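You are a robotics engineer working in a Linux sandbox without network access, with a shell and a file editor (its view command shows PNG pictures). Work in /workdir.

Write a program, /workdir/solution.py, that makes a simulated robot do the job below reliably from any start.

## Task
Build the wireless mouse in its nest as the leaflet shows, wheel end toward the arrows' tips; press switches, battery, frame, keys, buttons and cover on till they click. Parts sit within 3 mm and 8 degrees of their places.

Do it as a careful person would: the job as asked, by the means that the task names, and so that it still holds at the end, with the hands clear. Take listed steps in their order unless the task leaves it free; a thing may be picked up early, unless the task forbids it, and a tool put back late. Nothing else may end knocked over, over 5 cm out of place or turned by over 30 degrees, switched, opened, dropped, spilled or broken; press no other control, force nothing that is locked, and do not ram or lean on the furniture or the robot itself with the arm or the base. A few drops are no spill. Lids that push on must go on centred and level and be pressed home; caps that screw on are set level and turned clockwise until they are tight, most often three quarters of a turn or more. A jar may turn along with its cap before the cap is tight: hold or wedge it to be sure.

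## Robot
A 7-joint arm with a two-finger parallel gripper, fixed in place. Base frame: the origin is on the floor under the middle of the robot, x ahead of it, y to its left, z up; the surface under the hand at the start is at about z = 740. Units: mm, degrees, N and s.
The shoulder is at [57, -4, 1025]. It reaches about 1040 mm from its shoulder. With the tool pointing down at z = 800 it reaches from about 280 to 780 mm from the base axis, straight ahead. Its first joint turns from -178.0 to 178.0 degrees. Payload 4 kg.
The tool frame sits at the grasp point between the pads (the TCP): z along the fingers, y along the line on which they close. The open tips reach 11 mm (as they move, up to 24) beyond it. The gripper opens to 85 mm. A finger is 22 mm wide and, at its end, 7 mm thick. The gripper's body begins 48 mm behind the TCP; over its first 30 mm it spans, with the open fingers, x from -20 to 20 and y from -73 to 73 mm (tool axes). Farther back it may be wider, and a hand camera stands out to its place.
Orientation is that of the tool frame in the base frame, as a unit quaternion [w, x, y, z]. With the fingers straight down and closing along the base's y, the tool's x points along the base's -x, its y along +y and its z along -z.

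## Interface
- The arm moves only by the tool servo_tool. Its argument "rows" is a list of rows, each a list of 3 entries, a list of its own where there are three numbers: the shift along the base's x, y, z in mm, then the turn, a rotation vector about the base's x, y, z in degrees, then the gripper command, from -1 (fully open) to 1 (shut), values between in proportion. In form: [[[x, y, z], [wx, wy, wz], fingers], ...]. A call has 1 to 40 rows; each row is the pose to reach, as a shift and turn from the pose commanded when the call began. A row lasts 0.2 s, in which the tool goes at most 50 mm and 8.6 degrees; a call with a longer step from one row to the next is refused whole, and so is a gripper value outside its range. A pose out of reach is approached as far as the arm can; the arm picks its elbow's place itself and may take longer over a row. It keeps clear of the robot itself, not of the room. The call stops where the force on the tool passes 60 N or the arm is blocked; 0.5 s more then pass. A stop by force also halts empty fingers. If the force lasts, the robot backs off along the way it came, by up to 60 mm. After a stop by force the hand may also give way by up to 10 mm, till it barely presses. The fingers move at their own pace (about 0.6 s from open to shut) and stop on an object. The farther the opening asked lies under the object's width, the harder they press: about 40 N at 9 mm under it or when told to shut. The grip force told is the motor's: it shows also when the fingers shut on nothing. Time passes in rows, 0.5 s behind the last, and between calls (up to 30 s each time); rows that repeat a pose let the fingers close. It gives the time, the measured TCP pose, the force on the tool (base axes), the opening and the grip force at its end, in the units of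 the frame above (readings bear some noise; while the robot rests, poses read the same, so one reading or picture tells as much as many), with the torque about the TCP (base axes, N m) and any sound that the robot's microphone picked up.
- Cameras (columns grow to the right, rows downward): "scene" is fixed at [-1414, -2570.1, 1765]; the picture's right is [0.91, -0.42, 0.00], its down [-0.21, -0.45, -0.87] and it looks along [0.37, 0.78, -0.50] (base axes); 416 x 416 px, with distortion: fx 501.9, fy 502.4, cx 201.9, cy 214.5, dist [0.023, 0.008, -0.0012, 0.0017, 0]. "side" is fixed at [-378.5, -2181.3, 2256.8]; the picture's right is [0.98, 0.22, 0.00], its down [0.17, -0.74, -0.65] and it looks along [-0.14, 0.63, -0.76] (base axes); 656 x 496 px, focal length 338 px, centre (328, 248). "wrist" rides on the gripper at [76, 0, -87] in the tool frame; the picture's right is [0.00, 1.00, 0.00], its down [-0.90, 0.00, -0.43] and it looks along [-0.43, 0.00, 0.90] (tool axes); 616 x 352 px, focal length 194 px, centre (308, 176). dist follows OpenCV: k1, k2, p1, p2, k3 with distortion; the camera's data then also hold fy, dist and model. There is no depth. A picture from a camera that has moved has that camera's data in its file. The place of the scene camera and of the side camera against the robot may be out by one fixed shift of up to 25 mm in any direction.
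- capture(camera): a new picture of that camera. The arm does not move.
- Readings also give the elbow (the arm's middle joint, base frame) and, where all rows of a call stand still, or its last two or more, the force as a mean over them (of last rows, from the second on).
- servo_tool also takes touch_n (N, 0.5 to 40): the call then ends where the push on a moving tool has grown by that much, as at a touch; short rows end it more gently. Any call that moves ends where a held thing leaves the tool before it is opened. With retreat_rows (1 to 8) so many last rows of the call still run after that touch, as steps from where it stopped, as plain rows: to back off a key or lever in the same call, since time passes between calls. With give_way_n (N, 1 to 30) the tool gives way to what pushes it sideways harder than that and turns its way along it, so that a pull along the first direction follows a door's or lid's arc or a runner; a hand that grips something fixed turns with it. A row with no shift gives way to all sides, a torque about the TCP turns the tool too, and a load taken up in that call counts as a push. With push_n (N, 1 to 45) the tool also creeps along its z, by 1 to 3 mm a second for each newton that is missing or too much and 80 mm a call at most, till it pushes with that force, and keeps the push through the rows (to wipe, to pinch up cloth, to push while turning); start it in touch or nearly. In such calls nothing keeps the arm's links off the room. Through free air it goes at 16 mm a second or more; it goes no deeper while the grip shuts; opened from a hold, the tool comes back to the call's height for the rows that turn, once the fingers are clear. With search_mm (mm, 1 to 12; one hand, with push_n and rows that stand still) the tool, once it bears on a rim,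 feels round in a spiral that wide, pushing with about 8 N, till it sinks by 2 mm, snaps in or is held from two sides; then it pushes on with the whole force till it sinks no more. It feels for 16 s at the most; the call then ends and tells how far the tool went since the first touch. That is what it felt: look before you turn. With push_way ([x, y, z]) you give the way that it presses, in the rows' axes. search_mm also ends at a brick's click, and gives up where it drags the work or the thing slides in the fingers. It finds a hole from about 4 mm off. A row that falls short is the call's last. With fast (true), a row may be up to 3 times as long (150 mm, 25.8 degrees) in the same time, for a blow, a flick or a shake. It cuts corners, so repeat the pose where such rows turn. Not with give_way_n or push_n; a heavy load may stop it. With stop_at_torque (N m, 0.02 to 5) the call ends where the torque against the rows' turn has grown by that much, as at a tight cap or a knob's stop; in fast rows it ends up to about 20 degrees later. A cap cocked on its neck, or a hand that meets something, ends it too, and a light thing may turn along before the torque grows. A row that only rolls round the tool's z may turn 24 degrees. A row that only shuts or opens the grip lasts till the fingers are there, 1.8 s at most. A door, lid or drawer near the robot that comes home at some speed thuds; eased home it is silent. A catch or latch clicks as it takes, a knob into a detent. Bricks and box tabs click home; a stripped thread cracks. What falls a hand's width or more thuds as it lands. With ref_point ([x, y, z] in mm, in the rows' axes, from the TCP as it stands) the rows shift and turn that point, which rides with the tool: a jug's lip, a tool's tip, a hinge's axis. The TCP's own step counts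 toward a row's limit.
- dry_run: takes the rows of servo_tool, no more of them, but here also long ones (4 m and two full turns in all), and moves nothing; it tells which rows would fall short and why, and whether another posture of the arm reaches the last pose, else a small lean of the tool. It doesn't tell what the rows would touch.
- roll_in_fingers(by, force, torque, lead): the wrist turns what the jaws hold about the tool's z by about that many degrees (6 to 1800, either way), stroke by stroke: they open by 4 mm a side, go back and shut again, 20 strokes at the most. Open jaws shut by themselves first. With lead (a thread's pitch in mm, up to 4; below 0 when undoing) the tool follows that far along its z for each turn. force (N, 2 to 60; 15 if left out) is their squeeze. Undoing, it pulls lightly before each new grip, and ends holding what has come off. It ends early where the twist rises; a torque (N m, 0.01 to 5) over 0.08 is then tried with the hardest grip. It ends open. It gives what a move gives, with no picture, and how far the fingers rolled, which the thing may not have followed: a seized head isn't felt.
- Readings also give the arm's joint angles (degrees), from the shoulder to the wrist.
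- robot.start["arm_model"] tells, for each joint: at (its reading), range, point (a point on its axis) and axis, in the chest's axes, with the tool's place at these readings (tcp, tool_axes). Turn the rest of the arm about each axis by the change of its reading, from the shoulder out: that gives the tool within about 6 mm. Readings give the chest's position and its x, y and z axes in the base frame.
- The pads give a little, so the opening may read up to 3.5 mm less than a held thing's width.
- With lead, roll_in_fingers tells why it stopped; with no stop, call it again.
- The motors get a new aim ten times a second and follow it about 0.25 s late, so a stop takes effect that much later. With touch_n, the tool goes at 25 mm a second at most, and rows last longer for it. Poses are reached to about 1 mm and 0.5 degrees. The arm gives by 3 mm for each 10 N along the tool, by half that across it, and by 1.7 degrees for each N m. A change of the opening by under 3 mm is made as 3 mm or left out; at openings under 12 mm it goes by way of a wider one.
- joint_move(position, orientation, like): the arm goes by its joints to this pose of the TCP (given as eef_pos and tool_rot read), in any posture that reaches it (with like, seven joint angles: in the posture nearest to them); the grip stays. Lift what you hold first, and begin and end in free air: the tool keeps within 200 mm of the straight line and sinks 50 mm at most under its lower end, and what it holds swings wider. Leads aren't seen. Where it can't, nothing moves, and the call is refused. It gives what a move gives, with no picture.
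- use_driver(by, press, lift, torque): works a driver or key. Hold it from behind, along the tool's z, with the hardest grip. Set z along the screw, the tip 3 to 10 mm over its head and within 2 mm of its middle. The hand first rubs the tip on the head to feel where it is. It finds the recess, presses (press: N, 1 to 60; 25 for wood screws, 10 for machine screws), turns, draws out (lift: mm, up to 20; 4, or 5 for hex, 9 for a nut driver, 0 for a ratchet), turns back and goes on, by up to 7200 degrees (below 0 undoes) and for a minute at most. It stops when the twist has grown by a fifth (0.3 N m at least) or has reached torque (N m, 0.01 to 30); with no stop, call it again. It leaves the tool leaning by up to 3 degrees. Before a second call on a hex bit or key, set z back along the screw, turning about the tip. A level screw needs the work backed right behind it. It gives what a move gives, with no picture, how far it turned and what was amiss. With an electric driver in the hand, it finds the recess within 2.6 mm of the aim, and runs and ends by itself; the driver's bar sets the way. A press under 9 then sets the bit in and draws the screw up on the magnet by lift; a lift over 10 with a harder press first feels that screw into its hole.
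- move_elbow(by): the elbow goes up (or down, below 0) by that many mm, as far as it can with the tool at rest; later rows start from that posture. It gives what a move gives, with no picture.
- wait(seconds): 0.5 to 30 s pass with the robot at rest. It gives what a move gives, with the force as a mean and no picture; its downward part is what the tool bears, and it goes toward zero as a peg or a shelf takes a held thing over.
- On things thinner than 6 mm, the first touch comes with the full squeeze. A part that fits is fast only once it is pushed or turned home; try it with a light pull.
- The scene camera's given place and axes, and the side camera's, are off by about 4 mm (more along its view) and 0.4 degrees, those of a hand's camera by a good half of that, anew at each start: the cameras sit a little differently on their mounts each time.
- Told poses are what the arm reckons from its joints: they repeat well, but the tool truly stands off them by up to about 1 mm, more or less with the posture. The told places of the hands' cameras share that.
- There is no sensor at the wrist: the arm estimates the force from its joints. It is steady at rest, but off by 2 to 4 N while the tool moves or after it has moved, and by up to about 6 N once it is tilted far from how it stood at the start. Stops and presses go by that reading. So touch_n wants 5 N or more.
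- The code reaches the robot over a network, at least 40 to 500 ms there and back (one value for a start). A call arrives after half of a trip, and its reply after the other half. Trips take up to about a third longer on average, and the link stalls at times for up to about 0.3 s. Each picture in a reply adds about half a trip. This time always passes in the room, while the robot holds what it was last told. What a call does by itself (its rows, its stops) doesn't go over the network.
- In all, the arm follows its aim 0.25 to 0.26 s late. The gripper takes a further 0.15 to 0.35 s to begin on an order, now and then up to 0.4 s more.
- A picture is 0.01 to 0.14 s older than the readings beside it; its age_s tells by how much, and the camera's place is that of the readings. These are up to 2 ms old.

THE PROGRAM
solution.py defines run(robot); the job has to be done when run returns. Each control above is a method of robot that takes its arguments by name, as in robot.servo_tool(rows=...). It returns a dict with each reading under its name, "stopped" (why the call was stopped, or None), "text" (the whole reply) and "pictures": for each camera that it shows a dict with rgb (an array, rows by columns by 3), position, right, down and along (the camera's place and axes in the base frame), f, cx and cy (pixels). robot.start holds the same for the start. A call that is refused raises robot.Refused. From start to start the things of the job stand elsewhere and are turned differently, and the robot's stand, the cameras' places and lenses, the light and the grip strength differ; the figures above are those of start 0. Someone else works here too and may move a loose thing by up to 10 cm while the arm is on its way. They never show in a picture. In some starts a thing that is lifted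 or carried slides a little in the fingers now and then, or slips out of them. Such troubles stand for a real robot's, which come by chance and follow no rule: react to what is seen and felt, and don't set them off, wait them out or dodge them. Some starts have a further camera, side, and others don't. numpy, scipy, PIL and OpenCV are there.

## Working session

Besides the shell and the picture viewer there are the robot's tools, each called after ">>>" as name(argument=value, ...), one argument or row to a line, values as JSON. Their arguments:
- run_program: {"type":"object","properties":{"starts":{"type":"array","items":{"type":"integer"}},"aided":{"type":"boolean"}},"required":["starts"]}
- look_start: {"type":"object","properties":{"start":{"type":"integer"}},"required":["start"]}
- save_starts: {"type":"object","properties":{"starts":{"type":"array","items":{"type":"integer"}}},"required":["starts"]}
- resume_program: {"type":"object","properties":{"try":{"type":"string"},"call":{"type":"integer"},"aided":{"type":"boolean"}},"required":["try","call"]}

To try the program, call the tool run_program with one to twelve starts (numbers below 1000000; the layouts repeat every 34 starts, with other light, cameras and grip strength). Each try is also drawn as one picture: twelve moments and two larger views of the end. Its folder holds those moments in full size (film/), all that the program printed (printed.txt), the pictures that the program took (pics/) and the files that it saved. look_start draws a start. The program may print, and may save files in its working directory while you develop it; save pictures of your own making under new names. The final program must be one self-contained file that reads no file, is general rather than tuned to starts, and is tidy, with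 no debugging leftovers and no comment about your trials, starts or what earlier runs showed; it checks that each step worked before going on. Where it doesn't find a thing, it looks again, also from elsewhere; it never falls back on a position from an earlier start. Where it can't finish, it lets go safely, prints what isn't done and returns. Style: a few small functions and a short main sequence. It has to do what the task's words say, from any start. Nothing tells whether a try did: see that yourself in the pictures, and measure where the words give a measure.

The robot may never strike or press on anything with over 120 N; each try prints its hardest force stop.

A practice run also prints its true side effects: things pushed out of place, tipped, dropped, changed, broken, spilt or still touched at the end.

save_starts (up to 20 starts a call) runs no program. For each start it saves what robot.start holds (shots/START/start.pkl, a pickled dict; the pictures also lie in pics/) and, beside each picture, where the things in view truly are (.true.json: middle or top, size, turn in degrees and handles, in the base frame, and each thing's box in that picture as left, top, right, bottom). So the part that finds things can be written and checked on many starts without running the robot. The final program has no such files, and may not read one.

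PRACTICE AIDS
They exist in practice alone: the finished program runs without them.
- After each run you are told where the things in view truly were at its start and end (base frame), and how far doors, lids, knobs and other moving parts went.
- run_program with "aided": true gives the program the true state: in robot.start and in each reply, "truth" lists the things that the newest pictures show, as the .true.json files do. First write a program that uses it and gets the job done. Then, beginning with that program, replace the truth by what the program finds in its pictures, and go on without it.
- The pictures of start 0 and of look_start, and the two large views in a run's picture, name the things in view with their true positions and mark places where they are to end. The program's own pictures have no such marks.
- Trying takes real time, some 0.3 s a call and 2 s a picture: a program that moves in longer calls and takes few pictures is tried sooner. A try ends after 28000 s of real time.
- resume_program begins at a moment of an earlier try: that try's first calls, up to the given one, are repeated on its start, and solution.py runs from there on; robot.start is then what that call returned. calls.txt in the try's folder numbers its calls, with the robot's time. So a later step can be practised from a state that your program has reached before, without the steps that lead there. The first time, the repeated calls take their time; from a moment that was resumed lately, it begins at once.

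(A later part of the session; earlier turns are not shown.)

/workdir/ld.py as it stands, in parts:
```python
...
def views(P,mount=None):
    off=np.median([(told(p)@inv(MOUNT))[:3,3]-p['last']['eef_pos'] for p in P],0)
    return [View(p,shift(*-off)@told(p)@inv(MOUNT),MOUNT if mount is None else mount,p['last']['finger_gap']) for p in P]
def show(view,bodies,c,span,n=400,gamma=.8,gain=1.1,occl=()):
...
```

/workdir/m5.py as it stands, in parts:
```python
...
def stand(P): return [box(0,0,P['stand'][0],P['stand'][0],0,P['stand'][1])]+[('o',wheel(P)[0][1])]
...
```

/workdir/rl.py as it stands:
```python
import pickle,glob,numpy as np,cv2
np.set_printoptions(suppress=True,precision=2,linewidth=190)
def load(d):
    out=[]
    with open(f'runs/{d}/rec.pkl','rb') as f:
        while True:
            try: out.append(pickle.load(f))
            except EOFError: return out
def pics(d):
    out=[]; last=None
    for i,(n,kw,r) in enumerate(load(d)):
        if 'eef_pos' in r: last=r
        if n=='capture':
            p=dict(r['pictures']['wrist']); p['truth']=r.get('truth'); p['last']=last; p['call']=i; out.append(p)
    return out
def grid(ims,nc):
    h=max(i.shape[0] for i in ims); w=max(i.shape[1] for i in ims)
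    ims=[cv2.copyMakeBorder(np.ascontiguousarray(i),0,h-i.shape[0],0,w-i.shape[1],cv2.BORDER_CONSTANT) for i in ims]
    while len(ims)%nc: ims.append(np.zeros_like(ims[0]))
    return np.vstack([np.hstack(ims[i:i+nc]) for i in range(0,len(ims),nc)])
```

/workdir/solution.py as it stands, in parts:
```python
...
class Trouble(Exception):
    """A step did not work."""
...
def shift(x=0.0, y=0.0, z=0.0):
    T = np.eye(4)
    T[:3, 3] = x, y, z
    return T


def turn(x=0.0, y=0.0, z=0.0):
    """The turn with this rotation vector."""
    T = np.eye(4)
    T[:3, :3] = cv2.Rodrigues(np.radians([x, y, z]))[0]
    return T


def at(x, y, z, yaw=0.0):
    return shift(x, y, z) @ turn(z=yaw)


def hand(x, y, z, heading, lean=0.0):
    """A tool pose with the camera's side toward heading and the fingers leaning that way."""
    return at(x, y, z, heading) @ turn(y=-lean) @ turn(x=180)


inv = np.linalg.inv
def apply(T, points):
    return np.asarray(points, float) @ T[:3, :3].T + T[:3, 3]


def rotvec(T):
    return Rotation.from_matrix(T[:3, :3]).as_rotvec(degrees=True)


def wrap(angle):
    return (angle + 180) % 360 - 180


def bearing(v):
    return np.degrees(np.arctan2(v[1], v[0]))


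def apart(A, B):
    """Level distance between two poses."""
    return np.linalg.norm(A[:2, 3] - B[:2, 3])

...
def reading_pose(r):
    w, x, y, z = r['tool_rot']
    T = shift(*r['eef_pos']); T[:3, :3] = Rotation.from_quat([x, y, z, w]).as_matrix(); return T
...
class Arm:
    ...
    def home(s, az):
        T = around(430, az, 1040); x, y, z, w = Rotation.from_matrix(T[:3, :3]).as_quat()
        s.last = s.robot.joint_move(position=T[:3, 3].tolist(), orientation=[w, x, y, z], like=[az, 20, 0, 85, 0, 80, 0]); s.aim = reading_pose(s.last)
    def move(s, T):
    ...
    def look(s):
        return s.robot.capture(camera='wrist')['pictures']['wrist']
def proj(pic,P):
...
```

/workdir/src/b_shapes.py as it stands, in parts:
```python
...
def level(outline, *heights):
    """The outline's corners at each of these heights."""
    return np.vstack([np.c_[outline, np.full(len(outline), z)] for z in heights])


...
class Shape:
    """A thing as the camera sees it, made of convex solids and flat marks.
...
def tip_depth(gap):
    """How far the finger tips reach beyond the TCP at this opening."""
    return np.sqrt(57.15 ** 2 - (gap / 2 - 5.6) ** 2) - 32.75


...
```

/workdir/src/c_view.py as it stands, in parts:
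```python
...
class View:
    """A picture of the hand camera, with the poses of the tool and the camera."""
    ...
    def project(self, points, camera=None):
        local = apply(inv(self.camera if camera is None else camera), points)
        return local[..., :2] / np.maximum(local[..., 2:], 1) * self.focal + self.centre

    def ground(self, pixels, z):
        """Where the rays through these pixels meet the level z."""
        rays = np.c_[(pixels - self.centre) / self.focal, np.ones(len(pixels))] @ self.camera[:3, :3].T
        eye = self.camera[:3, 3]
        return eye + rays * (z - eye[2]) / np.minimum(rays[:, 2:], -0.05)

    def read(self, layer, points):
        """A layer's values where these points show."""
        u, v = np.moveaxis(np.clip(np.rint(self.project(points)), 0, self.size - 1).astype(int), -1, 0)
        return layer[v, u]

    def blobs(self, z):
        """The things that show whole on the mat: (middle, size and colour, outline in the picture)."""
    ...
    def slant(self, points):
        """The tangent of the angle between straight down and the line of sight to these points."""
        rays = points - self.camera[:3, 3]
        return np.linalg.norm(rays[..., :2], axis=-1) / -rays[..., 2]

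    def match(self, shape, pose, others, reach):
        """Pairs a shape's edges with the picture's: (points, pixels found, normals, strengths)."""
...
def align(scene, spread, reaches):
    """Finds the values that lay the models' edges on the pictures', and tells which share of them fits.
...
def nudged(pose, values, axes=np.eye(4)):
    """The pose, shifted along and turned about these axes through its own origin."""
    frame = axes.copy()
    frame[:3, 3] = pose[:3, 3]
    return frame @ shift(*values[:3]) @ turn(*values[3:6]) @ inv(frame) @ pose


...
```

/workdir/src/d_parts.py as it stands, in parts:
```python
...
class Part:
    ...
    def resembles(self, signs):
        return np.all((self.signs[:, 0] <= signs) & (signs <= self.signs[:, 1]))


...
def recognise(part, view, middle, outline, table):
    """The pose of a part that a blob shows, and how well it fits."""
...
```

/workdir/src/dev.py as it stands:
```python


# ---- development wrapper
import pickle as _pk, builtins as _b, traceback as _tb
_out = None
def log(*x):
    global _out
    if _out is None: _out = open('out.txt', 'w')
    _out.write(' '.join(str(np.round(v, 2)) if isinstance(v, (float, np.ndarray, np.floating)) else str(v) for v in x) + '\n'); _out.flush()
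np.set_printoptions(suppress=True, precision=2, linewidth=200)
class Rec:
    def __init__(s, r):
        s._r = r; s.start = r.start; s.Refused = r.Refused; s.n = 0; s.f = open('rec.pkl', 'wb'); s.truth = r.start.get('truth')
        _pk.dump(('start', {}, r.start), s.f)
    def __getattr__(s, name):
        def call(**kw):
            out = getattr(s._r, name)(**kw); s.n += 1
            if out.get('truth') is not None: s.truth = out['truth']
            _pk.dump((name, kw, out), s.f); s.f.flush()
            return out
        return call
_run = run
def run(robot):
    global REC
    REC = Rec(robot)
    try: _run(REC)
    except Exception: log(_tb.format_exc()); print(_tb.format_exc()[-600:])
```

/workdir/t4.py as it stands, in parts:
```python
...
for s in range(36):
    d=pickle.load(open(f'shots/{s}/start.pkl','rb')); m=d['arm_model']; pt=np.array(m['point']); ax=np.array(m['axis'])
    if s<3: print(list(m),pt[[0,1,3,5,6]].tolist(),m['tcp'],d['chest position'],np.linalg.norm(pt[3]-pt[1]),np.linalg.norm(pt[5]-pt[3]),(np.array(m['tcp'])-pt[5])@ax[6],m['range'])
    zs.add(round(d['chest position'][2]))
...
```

View /workdir/v/a.png

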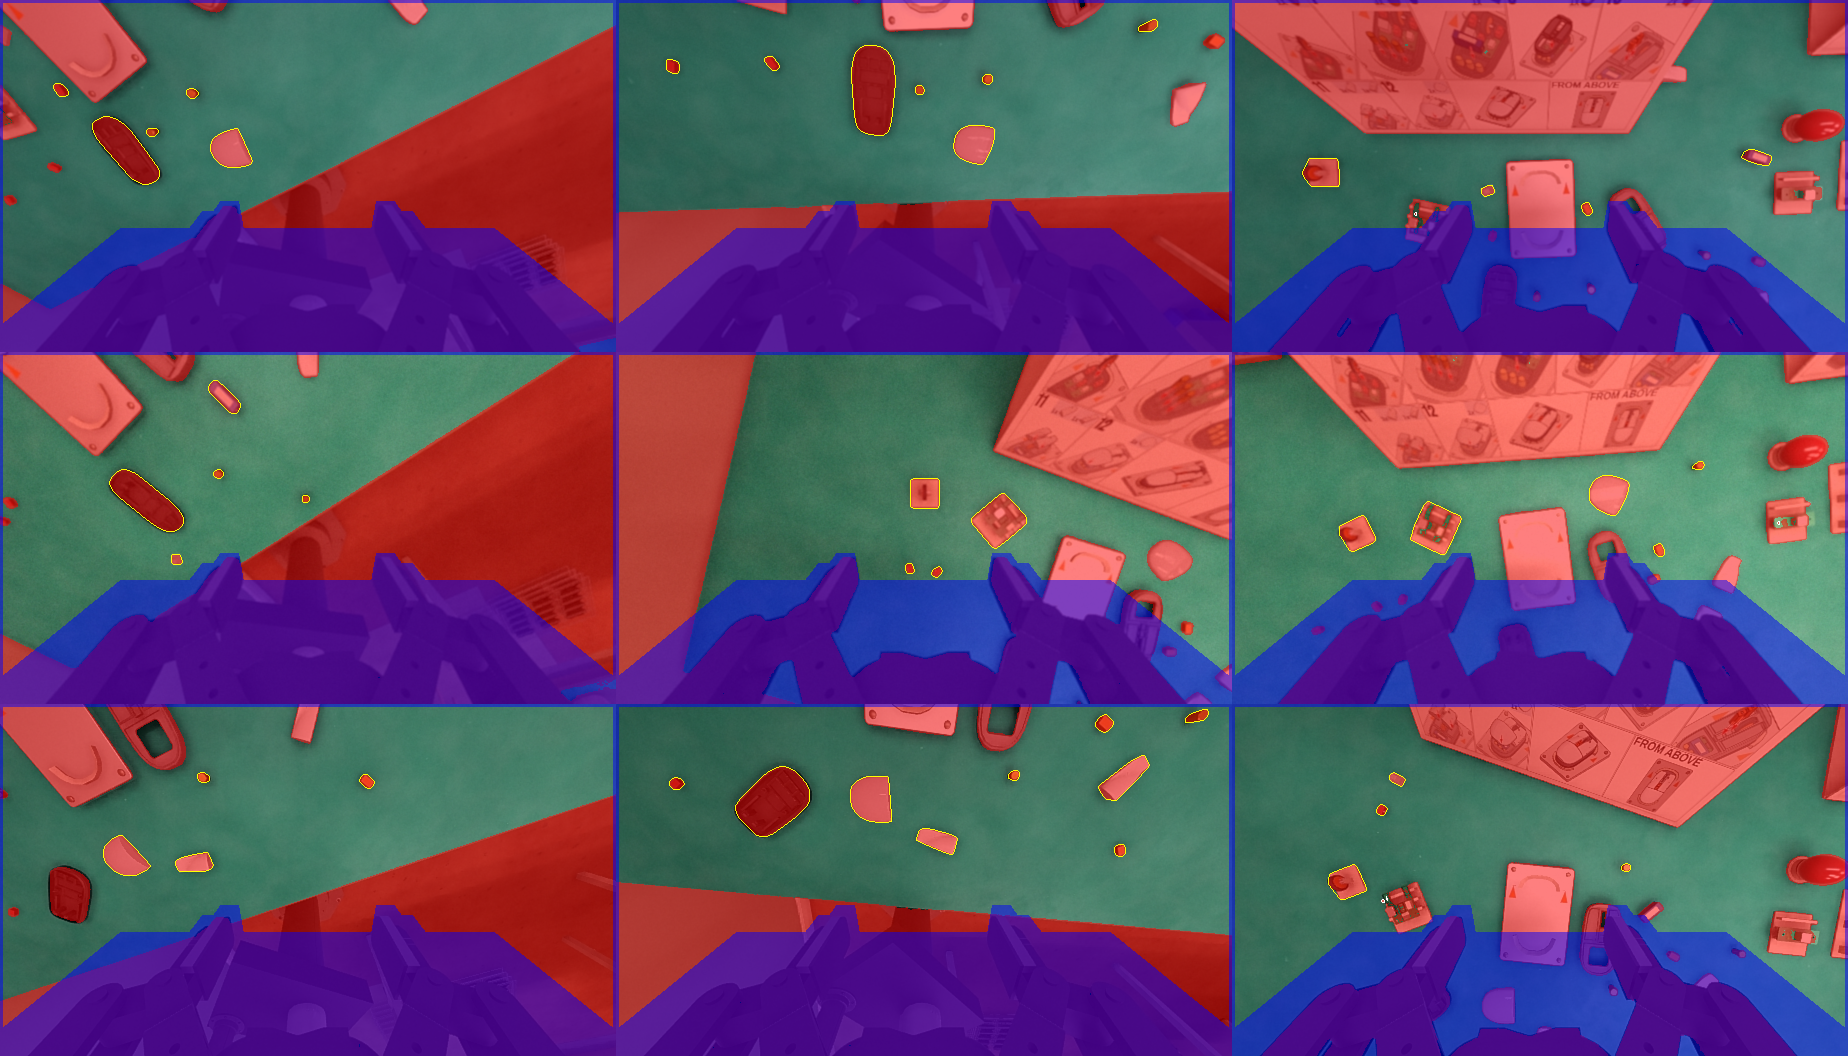

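```bash
cd /workdir && cat > src/e_arm.py <<'E'


# ---------------------------------------------------------------- the arm

def told_pose(reading):
    pose = shift(*reading["eef_pos"])
    pose[:3, :3] = Rotation.from_quat(np.roll(reading["tool_rot"], -1)).as_matrix()
    return pose


def told_camera(picture):
    pose = shift(*picture["position"])
    pose[:3, :3] = Rotation.from_matrix(np.stack([picture[k] for k in ("right", "down", "along")], 1)).as_matrix()
    return pose


def raised(pose, by):
    return shift(z=by) @ pose


class Arm:
    """Moves the tool by way of (radius, bearing, height, twist, lean) about the first joint, and takes pictures."""

    def __init__(self, robot):
        self.robot, self.reading = robot, robot.start
        model = robot.start["arm_model"]
        joints = np.array(model["point"]) + robot.start["chest position"]
        self.shoulder = np.r_[joints[0, :2], joints[1, 2]]
        self.span = np.linalg.norm(joints[3] - joints[1]) + np.linalg.norm(joints[5] - joints[3])
        self.hand_length = np.linalg.norm(np.subtract(model["tcp"], model["point"][5]))
        self.aim, self.twist, self.fingers = self.tool, 0.0, -1.0
        self.mount, self.offsets = MOUNT, []
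        self.part, self.held = None, None       # what the fingers hold, and its pose in the tool frame

    @property
    def tool(self):
        return told_pose(self.reading)

    @property
    def gap(self):
        return self.reading["finger_gap"]

    def polar(self, pose):
        out = pose[:2, 3] - self.shoulder[:2]
        heading = bearing([-pose[1, 1], pose[0, 1]])
        lean = rotvec(turn(x=180) @ turn(z=-heading) @ pose)
        return np.array([np.linalg.norm(out), bearing(out), pose[2, 3], wrap(heading - bearing(out)), *lean])

    def unpolar(self, radius, angle, z, twist=0.0, *lean):
        return at(*self.shoulder[:2], 0, angle) @ at(radius, 0, z, twist) @ turn(x=180) @ turn(*lean)

    def reaches(self, pose):
        wrist = apply(pose, [0, 0, -self.hand_length])
        return 270 < np.linalg.norm(wrist - self.shoulder) < self.span - 14

    def path(self, poses, pace=45.0):
        """Even steps from the present aim through these poses, each with its twist."""
        here, steps = self.polar(self.aim), []
        here[3] = self.twist + wrap(here[3] - self.twist)
        for pose in poses:
            there = self.polar(pose)
            if abs(wrap(there[3] - here[3])) < 15:
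                there[3] = here[3] + wrap(there[3] - here[3])
            change = there - here
            length = np.linalg.norm([change[0], np.radians(change[1]) * max(here[0], there[0]), change[2]])
            count = int(max(length / pace, np.hypot(change[1] + change[3], np.linalg.norm(change[4:])) / 7.5)) + 1
            steps += [(self.unpolar(*point), point[3]) for point in np.linspace(here, there, count + 1)[1:]]
            here = there
        return steps

    def servo(self, steps, **options):
        """One call along these steps; tells why it stopped, if it did."""
        rows = [[(pose - self.aim)[:3, 3].tolist(), rotvec(pose @ inv(self.aim)).tolist(), self.fingers] for pose, _ in steps]
        self.reading = self.robot.servo_tool(rows=rows, **options)
        self.aim, self.twist = steps[-1]
        miss = np.r_[(self.tool - self.aim)[:3, 3], rotvec(self.tool @ inv(self.aim))]
        lost = self.reading["stopped"] or options.get("push_n") or np.linalg.norm(miss) > 4
        self.aim = nudged(self.aim, miss if lost else 0.25 * miss)
        if self.reading["stopped"] or options or lost: log("    servo", options, miss, self.reading["stopped"], self.reading["wrist_force"], self.gap, extra(self.reading))
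        return self.reading["stopped"]

    def go(self, *poses, pace=45.0):
        """Moves through free air and comes to rest."""
        steps = self.path(poses, pace)
        for first in range(0, len(steps), 20):
            some = steps[first:first + 20]
            if self.servo(some + some[-1:] * 2):
                raise Trouble(self.reading["stopped"])
        if np.linalg.norm((self.tool - poses[-1])[:3, 3]) > 5:
            raise Trouble("the arm fell short")

    def feel(self, pose, force, pace=1.0):
        """Moves slowly toward the pose; tells whether it met something on the way."""
        pace = max(pace, np.linalg.norm((pose - self.aim)[:3, 3]) / 36)
        steps = self.path([pose], pace)
        return bool(self.servo(steps + steps[-1:] * 2, touch_n=force))

    def land(self, pose):
        """Comes to rest right on the pose: the joints stick, so it may take a few approaches."""
        for _ in range(5):
            self.go(pose, pace=6)
            if apart(self.tool, pose) < 0.35:
                break
            self.go(raised(pose, 4))

    def open(self, gap):
        self.fingers = float(np.clip(1 - gap / 42.5, -1, 1))
        self.servo([(self.aim, self.twist)] * 3)

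    def home(self, angle):
        pose = self.unpolar(430, angle, 1040)
        self.reading = self.robot.joint_move(position=pose[:3, 3].tolist(), like=[angle, 20, 0, 85, 0, 80, 0],
                                             orientation=np.roll(Rotation.from_matrix(pose[:3, :3]).as_quat(), 1).tolist())
        self.aim, self.twist = self.tool, 0.0

    def view(self, picture=None):
        """A new view. The camera's told pose is finer than the tool's, but has an offset of its own."""
        picture = picture or self.robot.capture(camera="wrist")["pictures"]["wrist"]
        tool = told_camera(picture) @ inv(MOUNT)
        self.offsets.append((tool - self.tool)[:3, 3])
        held = apply(self.held, self.part.shape.corners) if self.part else None
        return View(picture, shift(*-np.median(self.offsets, 0)) @ tool, self.mount, self.gap, held)
E
cat > src/f_bench.py <<'E'


# ---------------------------------------------------------------- the bench

CELL = 4
CELLS = np.stack(np.meshgrid(np.arange(-100, 1200, CELL), np.arange(-1000, 1100, CELL), indexing="ij"), -1)
HAND = np.array([(0, 0, 5, 22), (0, 35, -15, 30), (0, -35, -15, 30), (0, 42, -55, 33), (0, -42, -55, 33), (0, 0, -100, 45),
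                 (72, 25, -95, 28), (72, -25, -95, 28), (0, 0, -170, 52), (0, 0, -240, 52), (0, 0, -310, 60)], float)


def cell(layer, points):
    """A map's values at these points."""
    index = np.clip(np.rint((points[..., :2] - CELLS[0, 0]) / CELL).astype(int), 0, np.array(layer.shape) - 1)
    return layer[index[..., 0], index[..., 1]]


def room(blocked):
    """How far each cell is from a blocked one."""
    return CELL * cv2.distanceTransform((~blocked).astype(np.uint8), cv2.DIST_L2, 5)


def spot_nest(view, z):
    """The nest's rough pose, from its two orange arrows on a light plate; None if it doesn't show."""
    red, green, blue = np.moveaxis(view.rgb, -1, 0)
    _, _, stats, middles = cv2.connectedComponentsWithStats(((red > 1.22 * blue) & (red > 1.12 * green) & (red > 90)).astype(np.uint8))
    arrows = view.ground(middles[1:][stats[1:, 4] >= 3], z)
    inside = level(list(itertools.product(np.linspace(-44, 44, 5), np.linspace(-70, 70, 7))), 0)
    around = level([p for p in itertools.product(range(-60, 61, 20), range(-88, 89, 22)) if abs(p[0]) == 60 or abs(p[1]) == 88], 0)
    best, nest = 0.6, None
    for a, b in itertools.permutations(arrows, 2):
        if abs(np.linalg.norm(b - a) - 82) < 6:
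            pose = at(*(a + b) / 2, bearing(b - a)) @ shift(y=-30.7)
            light = view.read(view.thing & (view.rgb.min(2) > 80), apply(pose, inside)).mean()
            merit = light * (1 - view.read(view.thing, apply(pose, around)).mean())
            if merit > best:
                best, nest = merit, pose
    return nest


class Bench:
    """What is known of the table: the nest, where parts were seen, what is bare, and what has been fitted."""

    def __init__(self, arm):
        self.arm, self.table = arm, 740.0
        self.bare = np.zeros(CELLS.shape[:2], bool)
        self.ever_bare = self.bare.copy()
        self.sightings = []     # (middle, size and colour) of things on the mat
        self.fitted = []        # [part, pose]
        self.nest, self.headroom = None, None

    def look(self):
        """Takes a picture and brings the map and the sightings up to date."""
        view = self.arm.view()
        points = level(CELLS.reshape(-1, 2), self.table).reshape(*self.bare.shape, 3)
        shown = view.read(view.open, points) & (view.slant(points) < 1.25)
        bare = ~view.read(view.thing, points)
        self.bare[shown] = bare[shown]
        self.ever_bare |= shown & bare
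        view.things = list(view.blobs(self.table + 6))
        crowded = cv2.dilate((view.thing | ~view.open).astype(np.uint8), np.ones((9, 9))) > 0
        self.sightings = [(middle, signs) for middle, signs in self.sightings if view.read(crowded, middle)
                          and all(np.linalg.norm(middle - new) > 15 or not kinds(other) for new, other, _ in view.things)]
        self.sightings += [(middle, signs) for middle, signs, _ in view.things if kinds(signs)]
        return view

    def find_nest(self):
        arm = self.arm
        self.nest = spot_nest(arm.view(arm.robot.start["pictures"]["wrist"]), self.table + 10)
        arm.home(0)
        for radius, angle in itertools.product((520, 600), (0, 45, -45, 22, -22)):
            if self.nest is None:
                arm.go(arm.unpolar(radius, angle, self.table + 300))
                self.nest = spot_nest(arm.view(), self.table + 10)
        if self.nest is None:
            raise Trouble("the nest wasn't found")

    def survey(self, turned=0):
        """Looks the table over in three arcs, and learns where tall things stand."""
        arm = self.arm
        radius, angle = arm.polar(self.nest)[:2]
        arcs = ((360, 12, (-51, -17, 17, 51)), (490, 12, (50, 25, 0, -25, -50)),
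                (np.clip(radius + 50, 580, 660), 22, (-42, -21, 0, 21, 42)))
        for reach, lean, angles in arcs:
            for side in angles:
                self.travel(arm.unpolar(reach, angle + side + turned, self.table + 210, 0, 0, lean, 0))
                self.look()
        behind = apply(inv(self.nest), level(CELLS.reshape(-1, 2), 0))[:, 1].reshape(self.bare.shape) > -100
        unseen = ~self.ever_bare & behind
        self.headroom = room(unseen & (room(room(~unseen) > 80) < 115))

    def calibrate(self):
        """Finds how the camera sits on the tool, and the nest's exact pose, from views all round the nest."""
        arm, views = self.arm, []
        for heading, back, height in ((0, 50, 55), (90, 25, 80), (90, 70, 48), (180, 50, 55), (260, 25, 80), (260, 55, 48)):
            self.travel(self.nest @ turn(z=heading) @ hand(-back, 0, height, 0))
            views.append(arm.view())

        def scene(values):
            mount = MOUNT @ shift(*values[6:9]) @ turn(*values[9:])
            return [(view, view.tool @ mount, shape, pose, ()) for view in views
                    for shape, pose in ((NEST, nudged(self.nest, values)), (view.fingers, view.tool))]

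        values, score = align(scene, [20, 20, 1, 0.01, 0.01, 20, 5, 5, 8, 1, 1, 1], (12, 9, 7, 5, 3, 2, 1.5, 1.25, 1.25))
        if score < 0.5:
            raise Trouble("the camera couldn't be calibrated on the nest")
        arm.mount, self.nest = MOUNT @ shift(*values[6:9]) @ turn(*values[9:]), nudged(self.nest, values)
        self.table = self.nest[2, 3] - 10
        log("calib", values, score, self.nest[:3, 3])

    def allows(self, pose):
        """Whether the arm reaches this pose with the hand clear of the leaflets, which lean away from the robot."""
        if self.headroom is None:
            return self.arm.reaches(pose)
        balls = apply(pose, HAND[:, :3])
        lean = 0.6 * (balls[:, 2:] - self.table) * self.nest[:3, 1]
        return self.arm.reaches(pose) and np.all(cell(self.headroom, balls - lean) > HAND[:, 3] + 4)

    def travel(self, goal):
        """Moves to the goal over the things on the table, and round the leaflet if need be."""
        arm = self.arm
        below = tip_depth(arm.gap) + (12 if arm.part else 0)
        height = max(self.table + 48 + below, min(arm.aim[2, 3], goal[2, 3]))
        start, end = (raised(pose, max(0, height - pose[2, 3])) for pose in (arm.aim, goal))
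        for back in (0, 40, 80, 140, 220):
            drawn = [shift(*-back * self.nest[:3, 1]) @ pose for pose in (start, end)]
            drawn = [new if arm.reaches(new) else old for new, old in zip(drawn, (start, end))]
            poses = [start, *drawn, end, goal] if back else [start, end, goal]
            if all(self.allows(pose) for pose, _ in arm.path(poses, 25)[:-1] if apart(pose, start) > 5 < apart(pose, end)):
                return arm.go(*poses)
        raise Trouble("there is no clear way")

    def bodies(self):
        return [(part.shape, pose) for part, pose in self.fitted]


def kinds(signs):
    return [part for part in PARTS if part.resembles(signs)]
E
cat > src/g_handle.py <<'E'


# ---------------------------------------------------------------- finding and taking parts

def overlook(bench, point):
    """A close view from above a point of the table."""
    outward = bearing(point - bench.arm.shoulder)
    for back, lean, twist in itertools.product((10, 45, 90, 140), (0, 12, 25, 38), (0, 30, -30, 60, -60)):
        tool = hand(0, 0, 0, outward + twist, lean)
        eye = at(*point[:2], bench.table + 160, outward + twist) @ shift(x=-back)
        tool = shift(*(eye - tool @ MOUNT)[:3, 3]) @ tool
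        tool = raised(tool, max(0, bench.table + 62 - tool[2, 3]))
        if bench.allows(tool):
            bench.travel(tool)
            return bench.look()
    raise Trouble("it can't be looked at")


def examine(bench, part, point):
    """Looks closely for the part about a point; gives its pose and the view, or None."""
    view = overlook(bench, point)
    for middle, signs, outline in sorted(view.things, key=lambda thing: np.linalg.norm(thing[0] - point)):
        if part.resembles(signs) and np.linalg.norm(middle - point) < 40:
            fits = {kind: recognise(kind, view, middle, outline, bench.table) for kind in kinds(signs)}
            pose, score = fits[part]
            log("  examine", part.name, signs, {k.name: round(f[1], 2) for k, f in fits.items()}, pose[:3, 3], bearing(pose[:, 1]) - 90, truth(part, pose))
            if score > 0.4 and score == max(score for _, score in fits.values()):
                return pose, view
    return None


def locate(bench, part, near):
    """Finds a loose part of this kind, the one nearest to a point first; looks the table over again if need be."""
    for turned in (6, -6, None):
        tried = []
        while True:
            points = [middle for middle, signs in bench.sightings if part.resembles(signs)
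                      and all(np.linalg.norm(middle - old) > 20 for old in tried)]
            if not points:
                break
            tried.append(min(points, key=lambda point: np.linalg.norm(point - near)))
            found = examine(bench, part, tried[-1])
            if found:
                return found
        if turned is not None:
            bench.survey(turned)
    raise Trouble("it is nowhere to be seen")


def tool_for(pose, hold):
    """The tool's pose for this hold on a part."""
    tips, width = hold
    return pose @ tips @ shift(z=-tip_depth(width))


IN_HAND = [2, 0.3, 0.1, 0.3, 0.3, 2]


def look_at_held(bench):
    """A view, with the held part's pose in the fingers brought up to date."""
    arm, view = bench.arm, bench.look()
    pose, score = fit(arm.part.shape, view.tool @ arm.held, [view], IN_HAND, axes=view.tool, reaches=(3, 2, 1.5, 1.25))
    new = inv(view.tool) @ pose
    log("  held", (new - arm.held)[:3, 3], rotvec(new @ inv(arm.held)), score, arm.gap, "z", pose[2, 3], truth(arm.part, pose))
    if score < 0.3:
        raise Trouble("it doesn't sit in the fingers as it should")
    arm.held = new
    return view


def take(bench, part, pose, above, hold):
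    """Looks at the part once more from just over it, then grips and lifts it."""
    arm, width = bench.arm, hold[1]
    arm.open(width + 12)
    bench.travel(raised(tool_for(pose, hold), 26))
    view = bench.look()
    seen, score = fit(part.shape, pose, [view], ON_TABLE, reaches=(3, 2, 1.5, 1.25))
    both, score2 = fit(part.shape, pose, [above, view], [3, 3, 0.5, 0.01, 0.01, 8], reaches=(2, 1.5, 1.25))
    log("  hover", (seen - pose)[:3, 3], rotvec(seen @ inv(pose))[2], score, "both", (both - pose)[:3, 3], rotvec(both @ inv(pose))[2], score2)
    if score < 0.3 or apart(seen, pose) > 3:
        raise Trouble("it has been moved")
    goal = tool_for(both, hold)
    if arm.feel(goal, 8, pace=3):
        if arm.tool[2, 3] - goal[2, 3] > 1:
            raise Trouble("the fingers met something")
    arm.open(0)
    miss = (inv(arm.tool) @ goal)[:3, 3]
    log("  grip", arm.gap, width, miss, arm.reading["grasp_force"], arm.reading["wrist_force"])
    if not width - 4 < arm.gap < width + 2.5:
        raise Trouble("the fingers missed it")
    arm.part, arm.held = part, shift(miss[0], 0, miss[2]) @ inv(goal) @ both
    arm.go(raised(goal, 22), pace=8)
    look_at_held(bench)


def let_go(arm, gap):
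    arm.part = arm.held = None
    arm.open(gap)
E
cat > src/h_fit.py <<'E'


# ---------------------------------------------------------------- fitting parts

class Step:
    """A part's place on its base. entry: how high over its place it first meets its guides."""

    def __init__(self, part, base, place, entry, hold=None, press=None, play=4.0):
        self.part, self.base, self.place, self.entry = part, base, shift(*place), entry
        self.hold, self.press, self.play = hold or part.hold, press, play


STEPS = [
    Step(BOTTOM, None, (0, 0, 0), 10, play=10),
    Step(LENS, BOTTOM, (0, -3.7, 2.4), 3),
    Step(BOARD, BOTTOM, (0, 15.4, 7.8), 10.5),
]


def base_pose(bench, step, view=None):
    """The pose of what the part is fitted to; with a view it is measured anew."""
    if step.base is None:
        return bench.nest
    entry = next(entry for entry in bench.fitted if entry[0] is step.base)
    if view:
        arm = bench.arm
        others = bench.bodies() + ([(arm.part.shape, view.tool @ arm.held)] if arm.part else [])
        pose, score = fit(step.base.shape, entry[1], [view], [1, 1, 0.01, 0.01, 0.01, 1], others, reaches=(2.5, 2, 1.5, 1.25))
        log("  base", step.base.name, (inv(entry[1]) @ pose)[:3, 3], rotvec(inv(entry[1]) @ pose)[2], score, "in nest", (inv(bench.nest) @ pose)[:3, 3], rotvec(inv(bench.nest) @ pose)[2])
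        entry[1] = pose
    return entry[1]


def insert(bench, step):
    arm = bench.arm
    bench.travel(raised(base_pose(bench, step) @ step.place @ inv(arm.held), step.entry + 14))
    view = look_at_held(bench)
    seat = base_pose(bench, step, view) @ step.place
    goal = seat @ inv(arm.held)
    arm.land(raised(goal, step.entry + 1.5))
    arm.feel(raised(goal, -4), 6)
    log("  DEPTH", (inv(seat) @ arm.tool @ arm.held)[:3, 3])
    bench.look()
    let_go(arm, step.hold[1] + step.play)
    arm.go(raised(arm.aim, 24), pace=6)
    arm.open(50)
    view = bench.look()
    pose, score = fit(step.part.shape, seat, [view], ON_TABLE, bench.bodies(), reaches=(3, 2, 1.5, 1.25))
    log("  SEAT", (inv(seat) @ pose)[:3, 3], rotvec(inv(seat) @ pose)[2], score, truth(step.part, pose))
    bench.fitted.append([step.part, pose])


def install(bench, step):
    part, arm = step.part, bench.arm
    log("==", part.name, "call", REC.n)
    pose, view = locate(bench, part, bench.nest[:3, 3])
    options = [pose @ turn(z=angle) for angle in part.turns]
    options = [p for p in options if bench.allows(tool_for(p, step.hold))]
    pose = min(options, key=lambda p: abs(arm.polar(tool_for(p, step.hold))[3]))
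    take(bench, part, pose, view, step.hold)
    insert(bench, step)


def run(robot):
    bench = Bench(Arm(robot))
    bench.find_nest()
    bench.survey()
    bench.calibrate()
    for step in STEPS:
        install(bench, step)
E
cat >> src/dev.py <<'E'
_NM={'bottom':'mouse bottom','lens':'sensor lens','board':'mouse board','switch':'micro switch','wheel':'scroll wheel','weight':'brass weight','battery':'battery pack','frame':'mouse frame','key':'speed key','left button':'left mouse button','right button':'right mouse button','cover':'palm cover'}
def truth(part, pose):
    c = apply(pose, (part.shape.corners.min(0) + part.shape.corners.max(0)) / 2)
    T = [t for t in (REC.truth or []) if t['name'] == _NM[part.name]]
    if not T: return 'T-'
    t = min(T, key=lambda t: np.linalg.norm(c - t['centre']))
    return 'T%s y%.0f t%s z%s' % (np.round(c - t['centre'], 1), wrap(bearing(pose[:, 1]) - 90 - t['yaw']), t['tilt'], t['foot_top_z'])
def extra(r):
    known = ('stopped', 'text', 'clock', 'eef_pos', 'tool_rot', 'wrist_force', 'moment', 'finger_gap', 'grasp_force', 'joint angles', 'elbow', "joints allow a turn about the tool's z of", 'chest position', 'chest axes', 'truth', 'pictures')
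    return {k: v for k, v in r.items() if k not in known}, [l for l in r['text'].split('\n') if l.split(':')[0] not in r]
E
cat > mk.sh <<'E'
#!/bin/bash
cd /workdir; cat src/[a-k]_*.py $@ src/dev.py > solution.py; python -c "import solution"
E
chmod +x mk.sh; ./mk.sh
```

```text
(no output)
```

>>> run_program(
  starts=[5],
  aided=true,
)

```text
start 5: the program ran to its end; ended at 160 s after 105 calls; force stops 0; side effects: none; picture: runs/011_start5/film.png
truly, at the start (base frame, mm): mouse bottom middle [400.0, -112.0, 749.0], turned 117.0 degrees; mouse board middle [467.0, 130.0, 757.0], turned -83.0 degrees; scroll wheel middle [603.0, 294.0, 758.0], turned -25.0 degrees; brass weight middle [530.0, 111.0, 747.0], turned -101.0 degrees; brass weight middle [614.0, -159.0, 747.0], turned 99.0 degrees; brass weight middle [538.0, -251.0, 747.0], turned -130.0 degrees; micro switch middle [404.0, 232.0, 743.0], turned -62.0 degrees; micro switch middle [505.0, -81.0, 743.0], turned 71.0 degrees; battery pack middle [524.0, -303.0, 746.0], turned 108.0 degrees; mouse frame middle [628.0, -74.0, 748.0], turned -91.0 degrees; speed key middle [393.0, 9.0, 743.0], turned -106.0 degrees; speed key middle [528.0, -176.0, 743.0], turned -104.0 degrees; left mouse button middle [434.0, -349.0, 748.0], turned 81.0 degrees; right mouse button middle [634.0, -264.0, 748.0], turned -146.0 degrees; palm cover middle [294.0, -221.0, 748.0], turned -48.0 degrees; trackball board middle [544.0, -385.0, 757.0], turned -90.0 degrees
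truly, at the end (base frame, mm): mouse bottom middle [400.0, -112.0, 749.0], turned 117.0 degrees; mouse frame middle [628.0, -74.0, 748.0], turned -91.0 degrees; speed key middle [393.0, 9.0, 743.0], turned -106.0 degrees; left mouse button middle [434.0, -349.0, 748.0], turned 81.0 degrees; right mouse button middle [634.0, -264.0, 748.0], turned -146.0 degrees; palm cover middle [294.0, -221.0, 748.0], turned -48.0 degrees; board rest middle [459.0, 129.0, 746.0], turned -83.0 degrees; board rest middle [544.0, -385.0, 746.0], turned -90.0 degrees; red ball middle [649.0, -385.0, 765.0], turned -90.0 degrees
Traceback (most recent call last):
  File "solution.py", line 850, in run
    try: _run(REC)
         ~~~~^^^^^
  File "solution.py", line 824, in run
    install(bench, step)
    ~~~~~~~^^^^^^^^^^^^^
  File "solution.py", line 810, in install
    pose, view = locate(bench, part, bench.nest[:3, 3])
                 ~~~~~~^^^^^^^^^^^^^^^^^^^^^^^^^^^^^^^^
  File "solution.py", line 703, in locate
    raise Trouble("it is nowhere to be seen")
<run_path>.Trouble: it is nowhere to be seen
```

```bash
cd /workdir && cat runs/011_start5/out.txt | cut -c1-330
```

```text
calib [-0.11  2.57  2.02 -0.    0.    0.02  1.02  0.92 -0.51  0.23  0.2   0.34] 0.84 [533.72  29.61 752.02]
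== bottom call 42
Traceback (most recent call last):
  File "solution.py", line 850, in run
    try: _run(REC)
         ~~~~^^^^^
  File "solution.py", line 824, in run
    install(bench, step)
    ~~~~~~~^^^^^^^^^^^^^
  File "solution.py", line 810, in install
    pose, view = locate(bench, part, bench.nest[:3, 3])
                 ~~~~~~^^^^^^^^^^^^^^^^^^^^^^^^^^^^^^^^
  File "solution.py", line 703, in locate
    raise Trouble("it is nowhere to be seen")
<run_path>.Trouble: it is nowhere to be seen
```

```bash
cd /workdir && cat >> ld.py <<'E'
class Done(BaseException): pass
class Replay:
    """feeds recorded replies back; stops at call `upto` or at the first mismatch"""
    Refused=type('Refused',(Exception,),{})
    def __init__(s,d,upto=10**9): s.L=load(d); s.start=s.L[0][2]; s.n=0; s.upto=upto; s.truth=s.start.get('truth')
    def __getattr__(s,name):
        def call(**kw):
            if s.n+1>=len(s.L) or s.n>=s.upto or s.L[s.n+1][0]!=name: raise Done(f'{s.n} {name}')
            s.n+=1; out=s.L[s.n][2]
            if out.get('truth') is not None: s.truth=out['truth']
            return out
        return call
_d=open('/workdir/src/dev.py').read(); exec(_d[_d.index('_NM='):])
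def log(*x): print(*(np.round(v,2) if isinstance(v,(float,np.ndarray,np.floating)) else v for v in x))
E
cat > t9.py <<'E'
from ld import *
REC=Replay('011_start5'); b=Bench(Arm(REC)); b.find_nest()
lk=b.look
def look():
    v=lk(); print(len(b.sightings),[(m[:2].round().tolist(),s) for m,s,o in v.things if s[0]>90],[m[:2].round().tolist() for m,s in b.sightings if BOTTOM.resembles(s)]); return v
b.look=look; b.survey()
E
python t9.py
```

```text
7 [] []
12 [([539.0, 33.0], array([158.9 , 108.17,   0.83,   0.91,   1.81])), ([400.0, -110.0], array([108.6 ,  53.93,   0.81,   0.97,   0.5 ]))] [[400.0, -110.0]]
15 [([635.0, -73.0], array([114.29,  62.24,   0.8 ,   0.98,   1.02])), ([538.0, 32.0], array([158.76, 108.92,   0.84,   0.92,   2.16]))] [[400.0, -110.0]]
15 [] [[400.0, -110.0]]
16 [] [[400.0, -110.0]]
16 [([635.0, -74.0], array([111.5 ,  66.02,   0.81,   0.98,   1.1 ]))] [[400.0, -110.0]]
17 [([634.0, -73.0], array([110.21,  61.56,   0.81,   0.97,   1.16])), ([537.0, 32.0], array([160.68, 107.86,   0.84,   0.92,   1.92]))] [[400.0, -110.0]]
18 [([635.0, -71.0], array([111.04,  62.95,   0.79,   0.97,   0.96]))] [[400.0, -110.0]]
18 [] [[400.0, -110.0]]
18 [([572.0, -610.0], array([116.74,  99.49,   0.8 ,   0.98,   0.84])), ([569.0, -487.0], array([112.71,  59.41,   0.84,   0.86,   1.45]))] [[400.0, -110.0]]
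18 [([570.0, -485.0], array([112.63,  61.33,   0.83,   0.85,   1.55]))] [[400.0, -110.0]]
18 [] [[400.0, -110.0]]
18 [] [[400.0, -110.0]]
18 [] [[400.0, -110.0]]
```

```bash
cd /workdir && cat > t10.py <<'E'
from ld import *
sets=[]
for d,sel,q in (('010_start7',slice(0,7),(533.9,363,750.3,-45)),('010_start12',slice(0,7),(568.3,399.1,750.3,-45)),('011_start5',slice(14,20),(533.7,29.6,750.3,-90))):
    P=pics(d); V=views(P)[sel]; N=at(*q)
    x,sc=align(lambda v:[(w,w.tool@MOUNT@shift(*v[6:9])@turn(*v[9:]),NEST,nudged(N,v),()) for w in V],[20,20,.01,.01,.01,20,5,5,8,1,1,1],(10,7,5,3,2,1.5,1.25,1.25))
    M=MOUNT@shift(*x[6:9])@turn(*x[9:]); print(d,x,sc)
    for w in V: w.camera=w.tool@M
    sets.append(V)
ims=[]
for V in sets:
    w=V[0]; g=85.15; tip=tip_depth(g); out=[]
    for name,a,b in (('end inner',(-7,g/2,tip),(7,g/2,tip)),('near end',(10.7,g/2+2,tip-1.5),(10.7,g/2+6,tip-1.5)),('near outer',(10.7,g/2+7,tip-3),(10.7,g/2+7,tip-9)),('far inner',(-10.7,g/2,tip-4),(-10.7,g/2,tip-22)),('near inner',(10.7,g/2,tip-5),(10.7,g/2,tip-30))):
        r=[]
        for s in(-1,1):
            S=Shape(marks=[np.array([a,b])*[1,s,1]]); o=[]
            for w in V:
                f=w.fingers; w.fingers=Shape(marks=[np.eye(3)]); pts,found,n,st=w.match(S,w.tool,[],2.5); w.fingers=f
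                e=((found-w.project(apply(w.tool,pts)))*n).sum(1); k=len(e)//2; o+=list(e[:k][st[:k]>.4])
            r.append(np.median(o)*s if o else np.nan)
        out.append((name,np.array(r)))
    print(out)
    ims.append(show(V[0],[(V[0].fingers,V[0].tool)],apply(V[0].tool,[0,46,0]),40,450,.5,1.3))
cv2.imwrite('v/a.png',grid(ims,3))
E
python t10.py
```

```text
010_start7 [-0.01 -0.07  0.    0.    0.   -0.15  1.4  -4.16  6.3  -0.18 -0.16  0.18] 0.8627609929334146
010_start12 [-0.04  0.01  0.    0.    0.   -0.14 -0.36  0.02 -4.35 -0.04  0.12 -0.01] 0.8630165599657686
011_start5 [ 0.08 -0.04 -0.    0.    0.   -0.07  1.25  0.59  1.1   0.37  0.16  0.23] 0.8626504248731394
[('end inner', array([-0.17, -0.11])), ('near end', array([1.13, 0.95])), ('near outer', array([0.06, 0.21])), ('far inner', array([0.01, 0.09])), ('near inner', array([-0.66, -0.54]))]
[('end inner', array([0.18, 0.02])), ('near end', array([1.14, 1.63])), ('near outer', array([0.18, 0.26])), ('far inner', array([-0.1,  0.2])), ('near inner', array([-0.35, -0.49]))]
[('end inner', array([-0.63, -0.06])), ('near end', array([1.03, 0.77])), ('near outer', array([0.69, 0.01])), ('far inner', array([ 0.67, -0.08])), ('near inner', array([-0.92, -0.63]))]
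```

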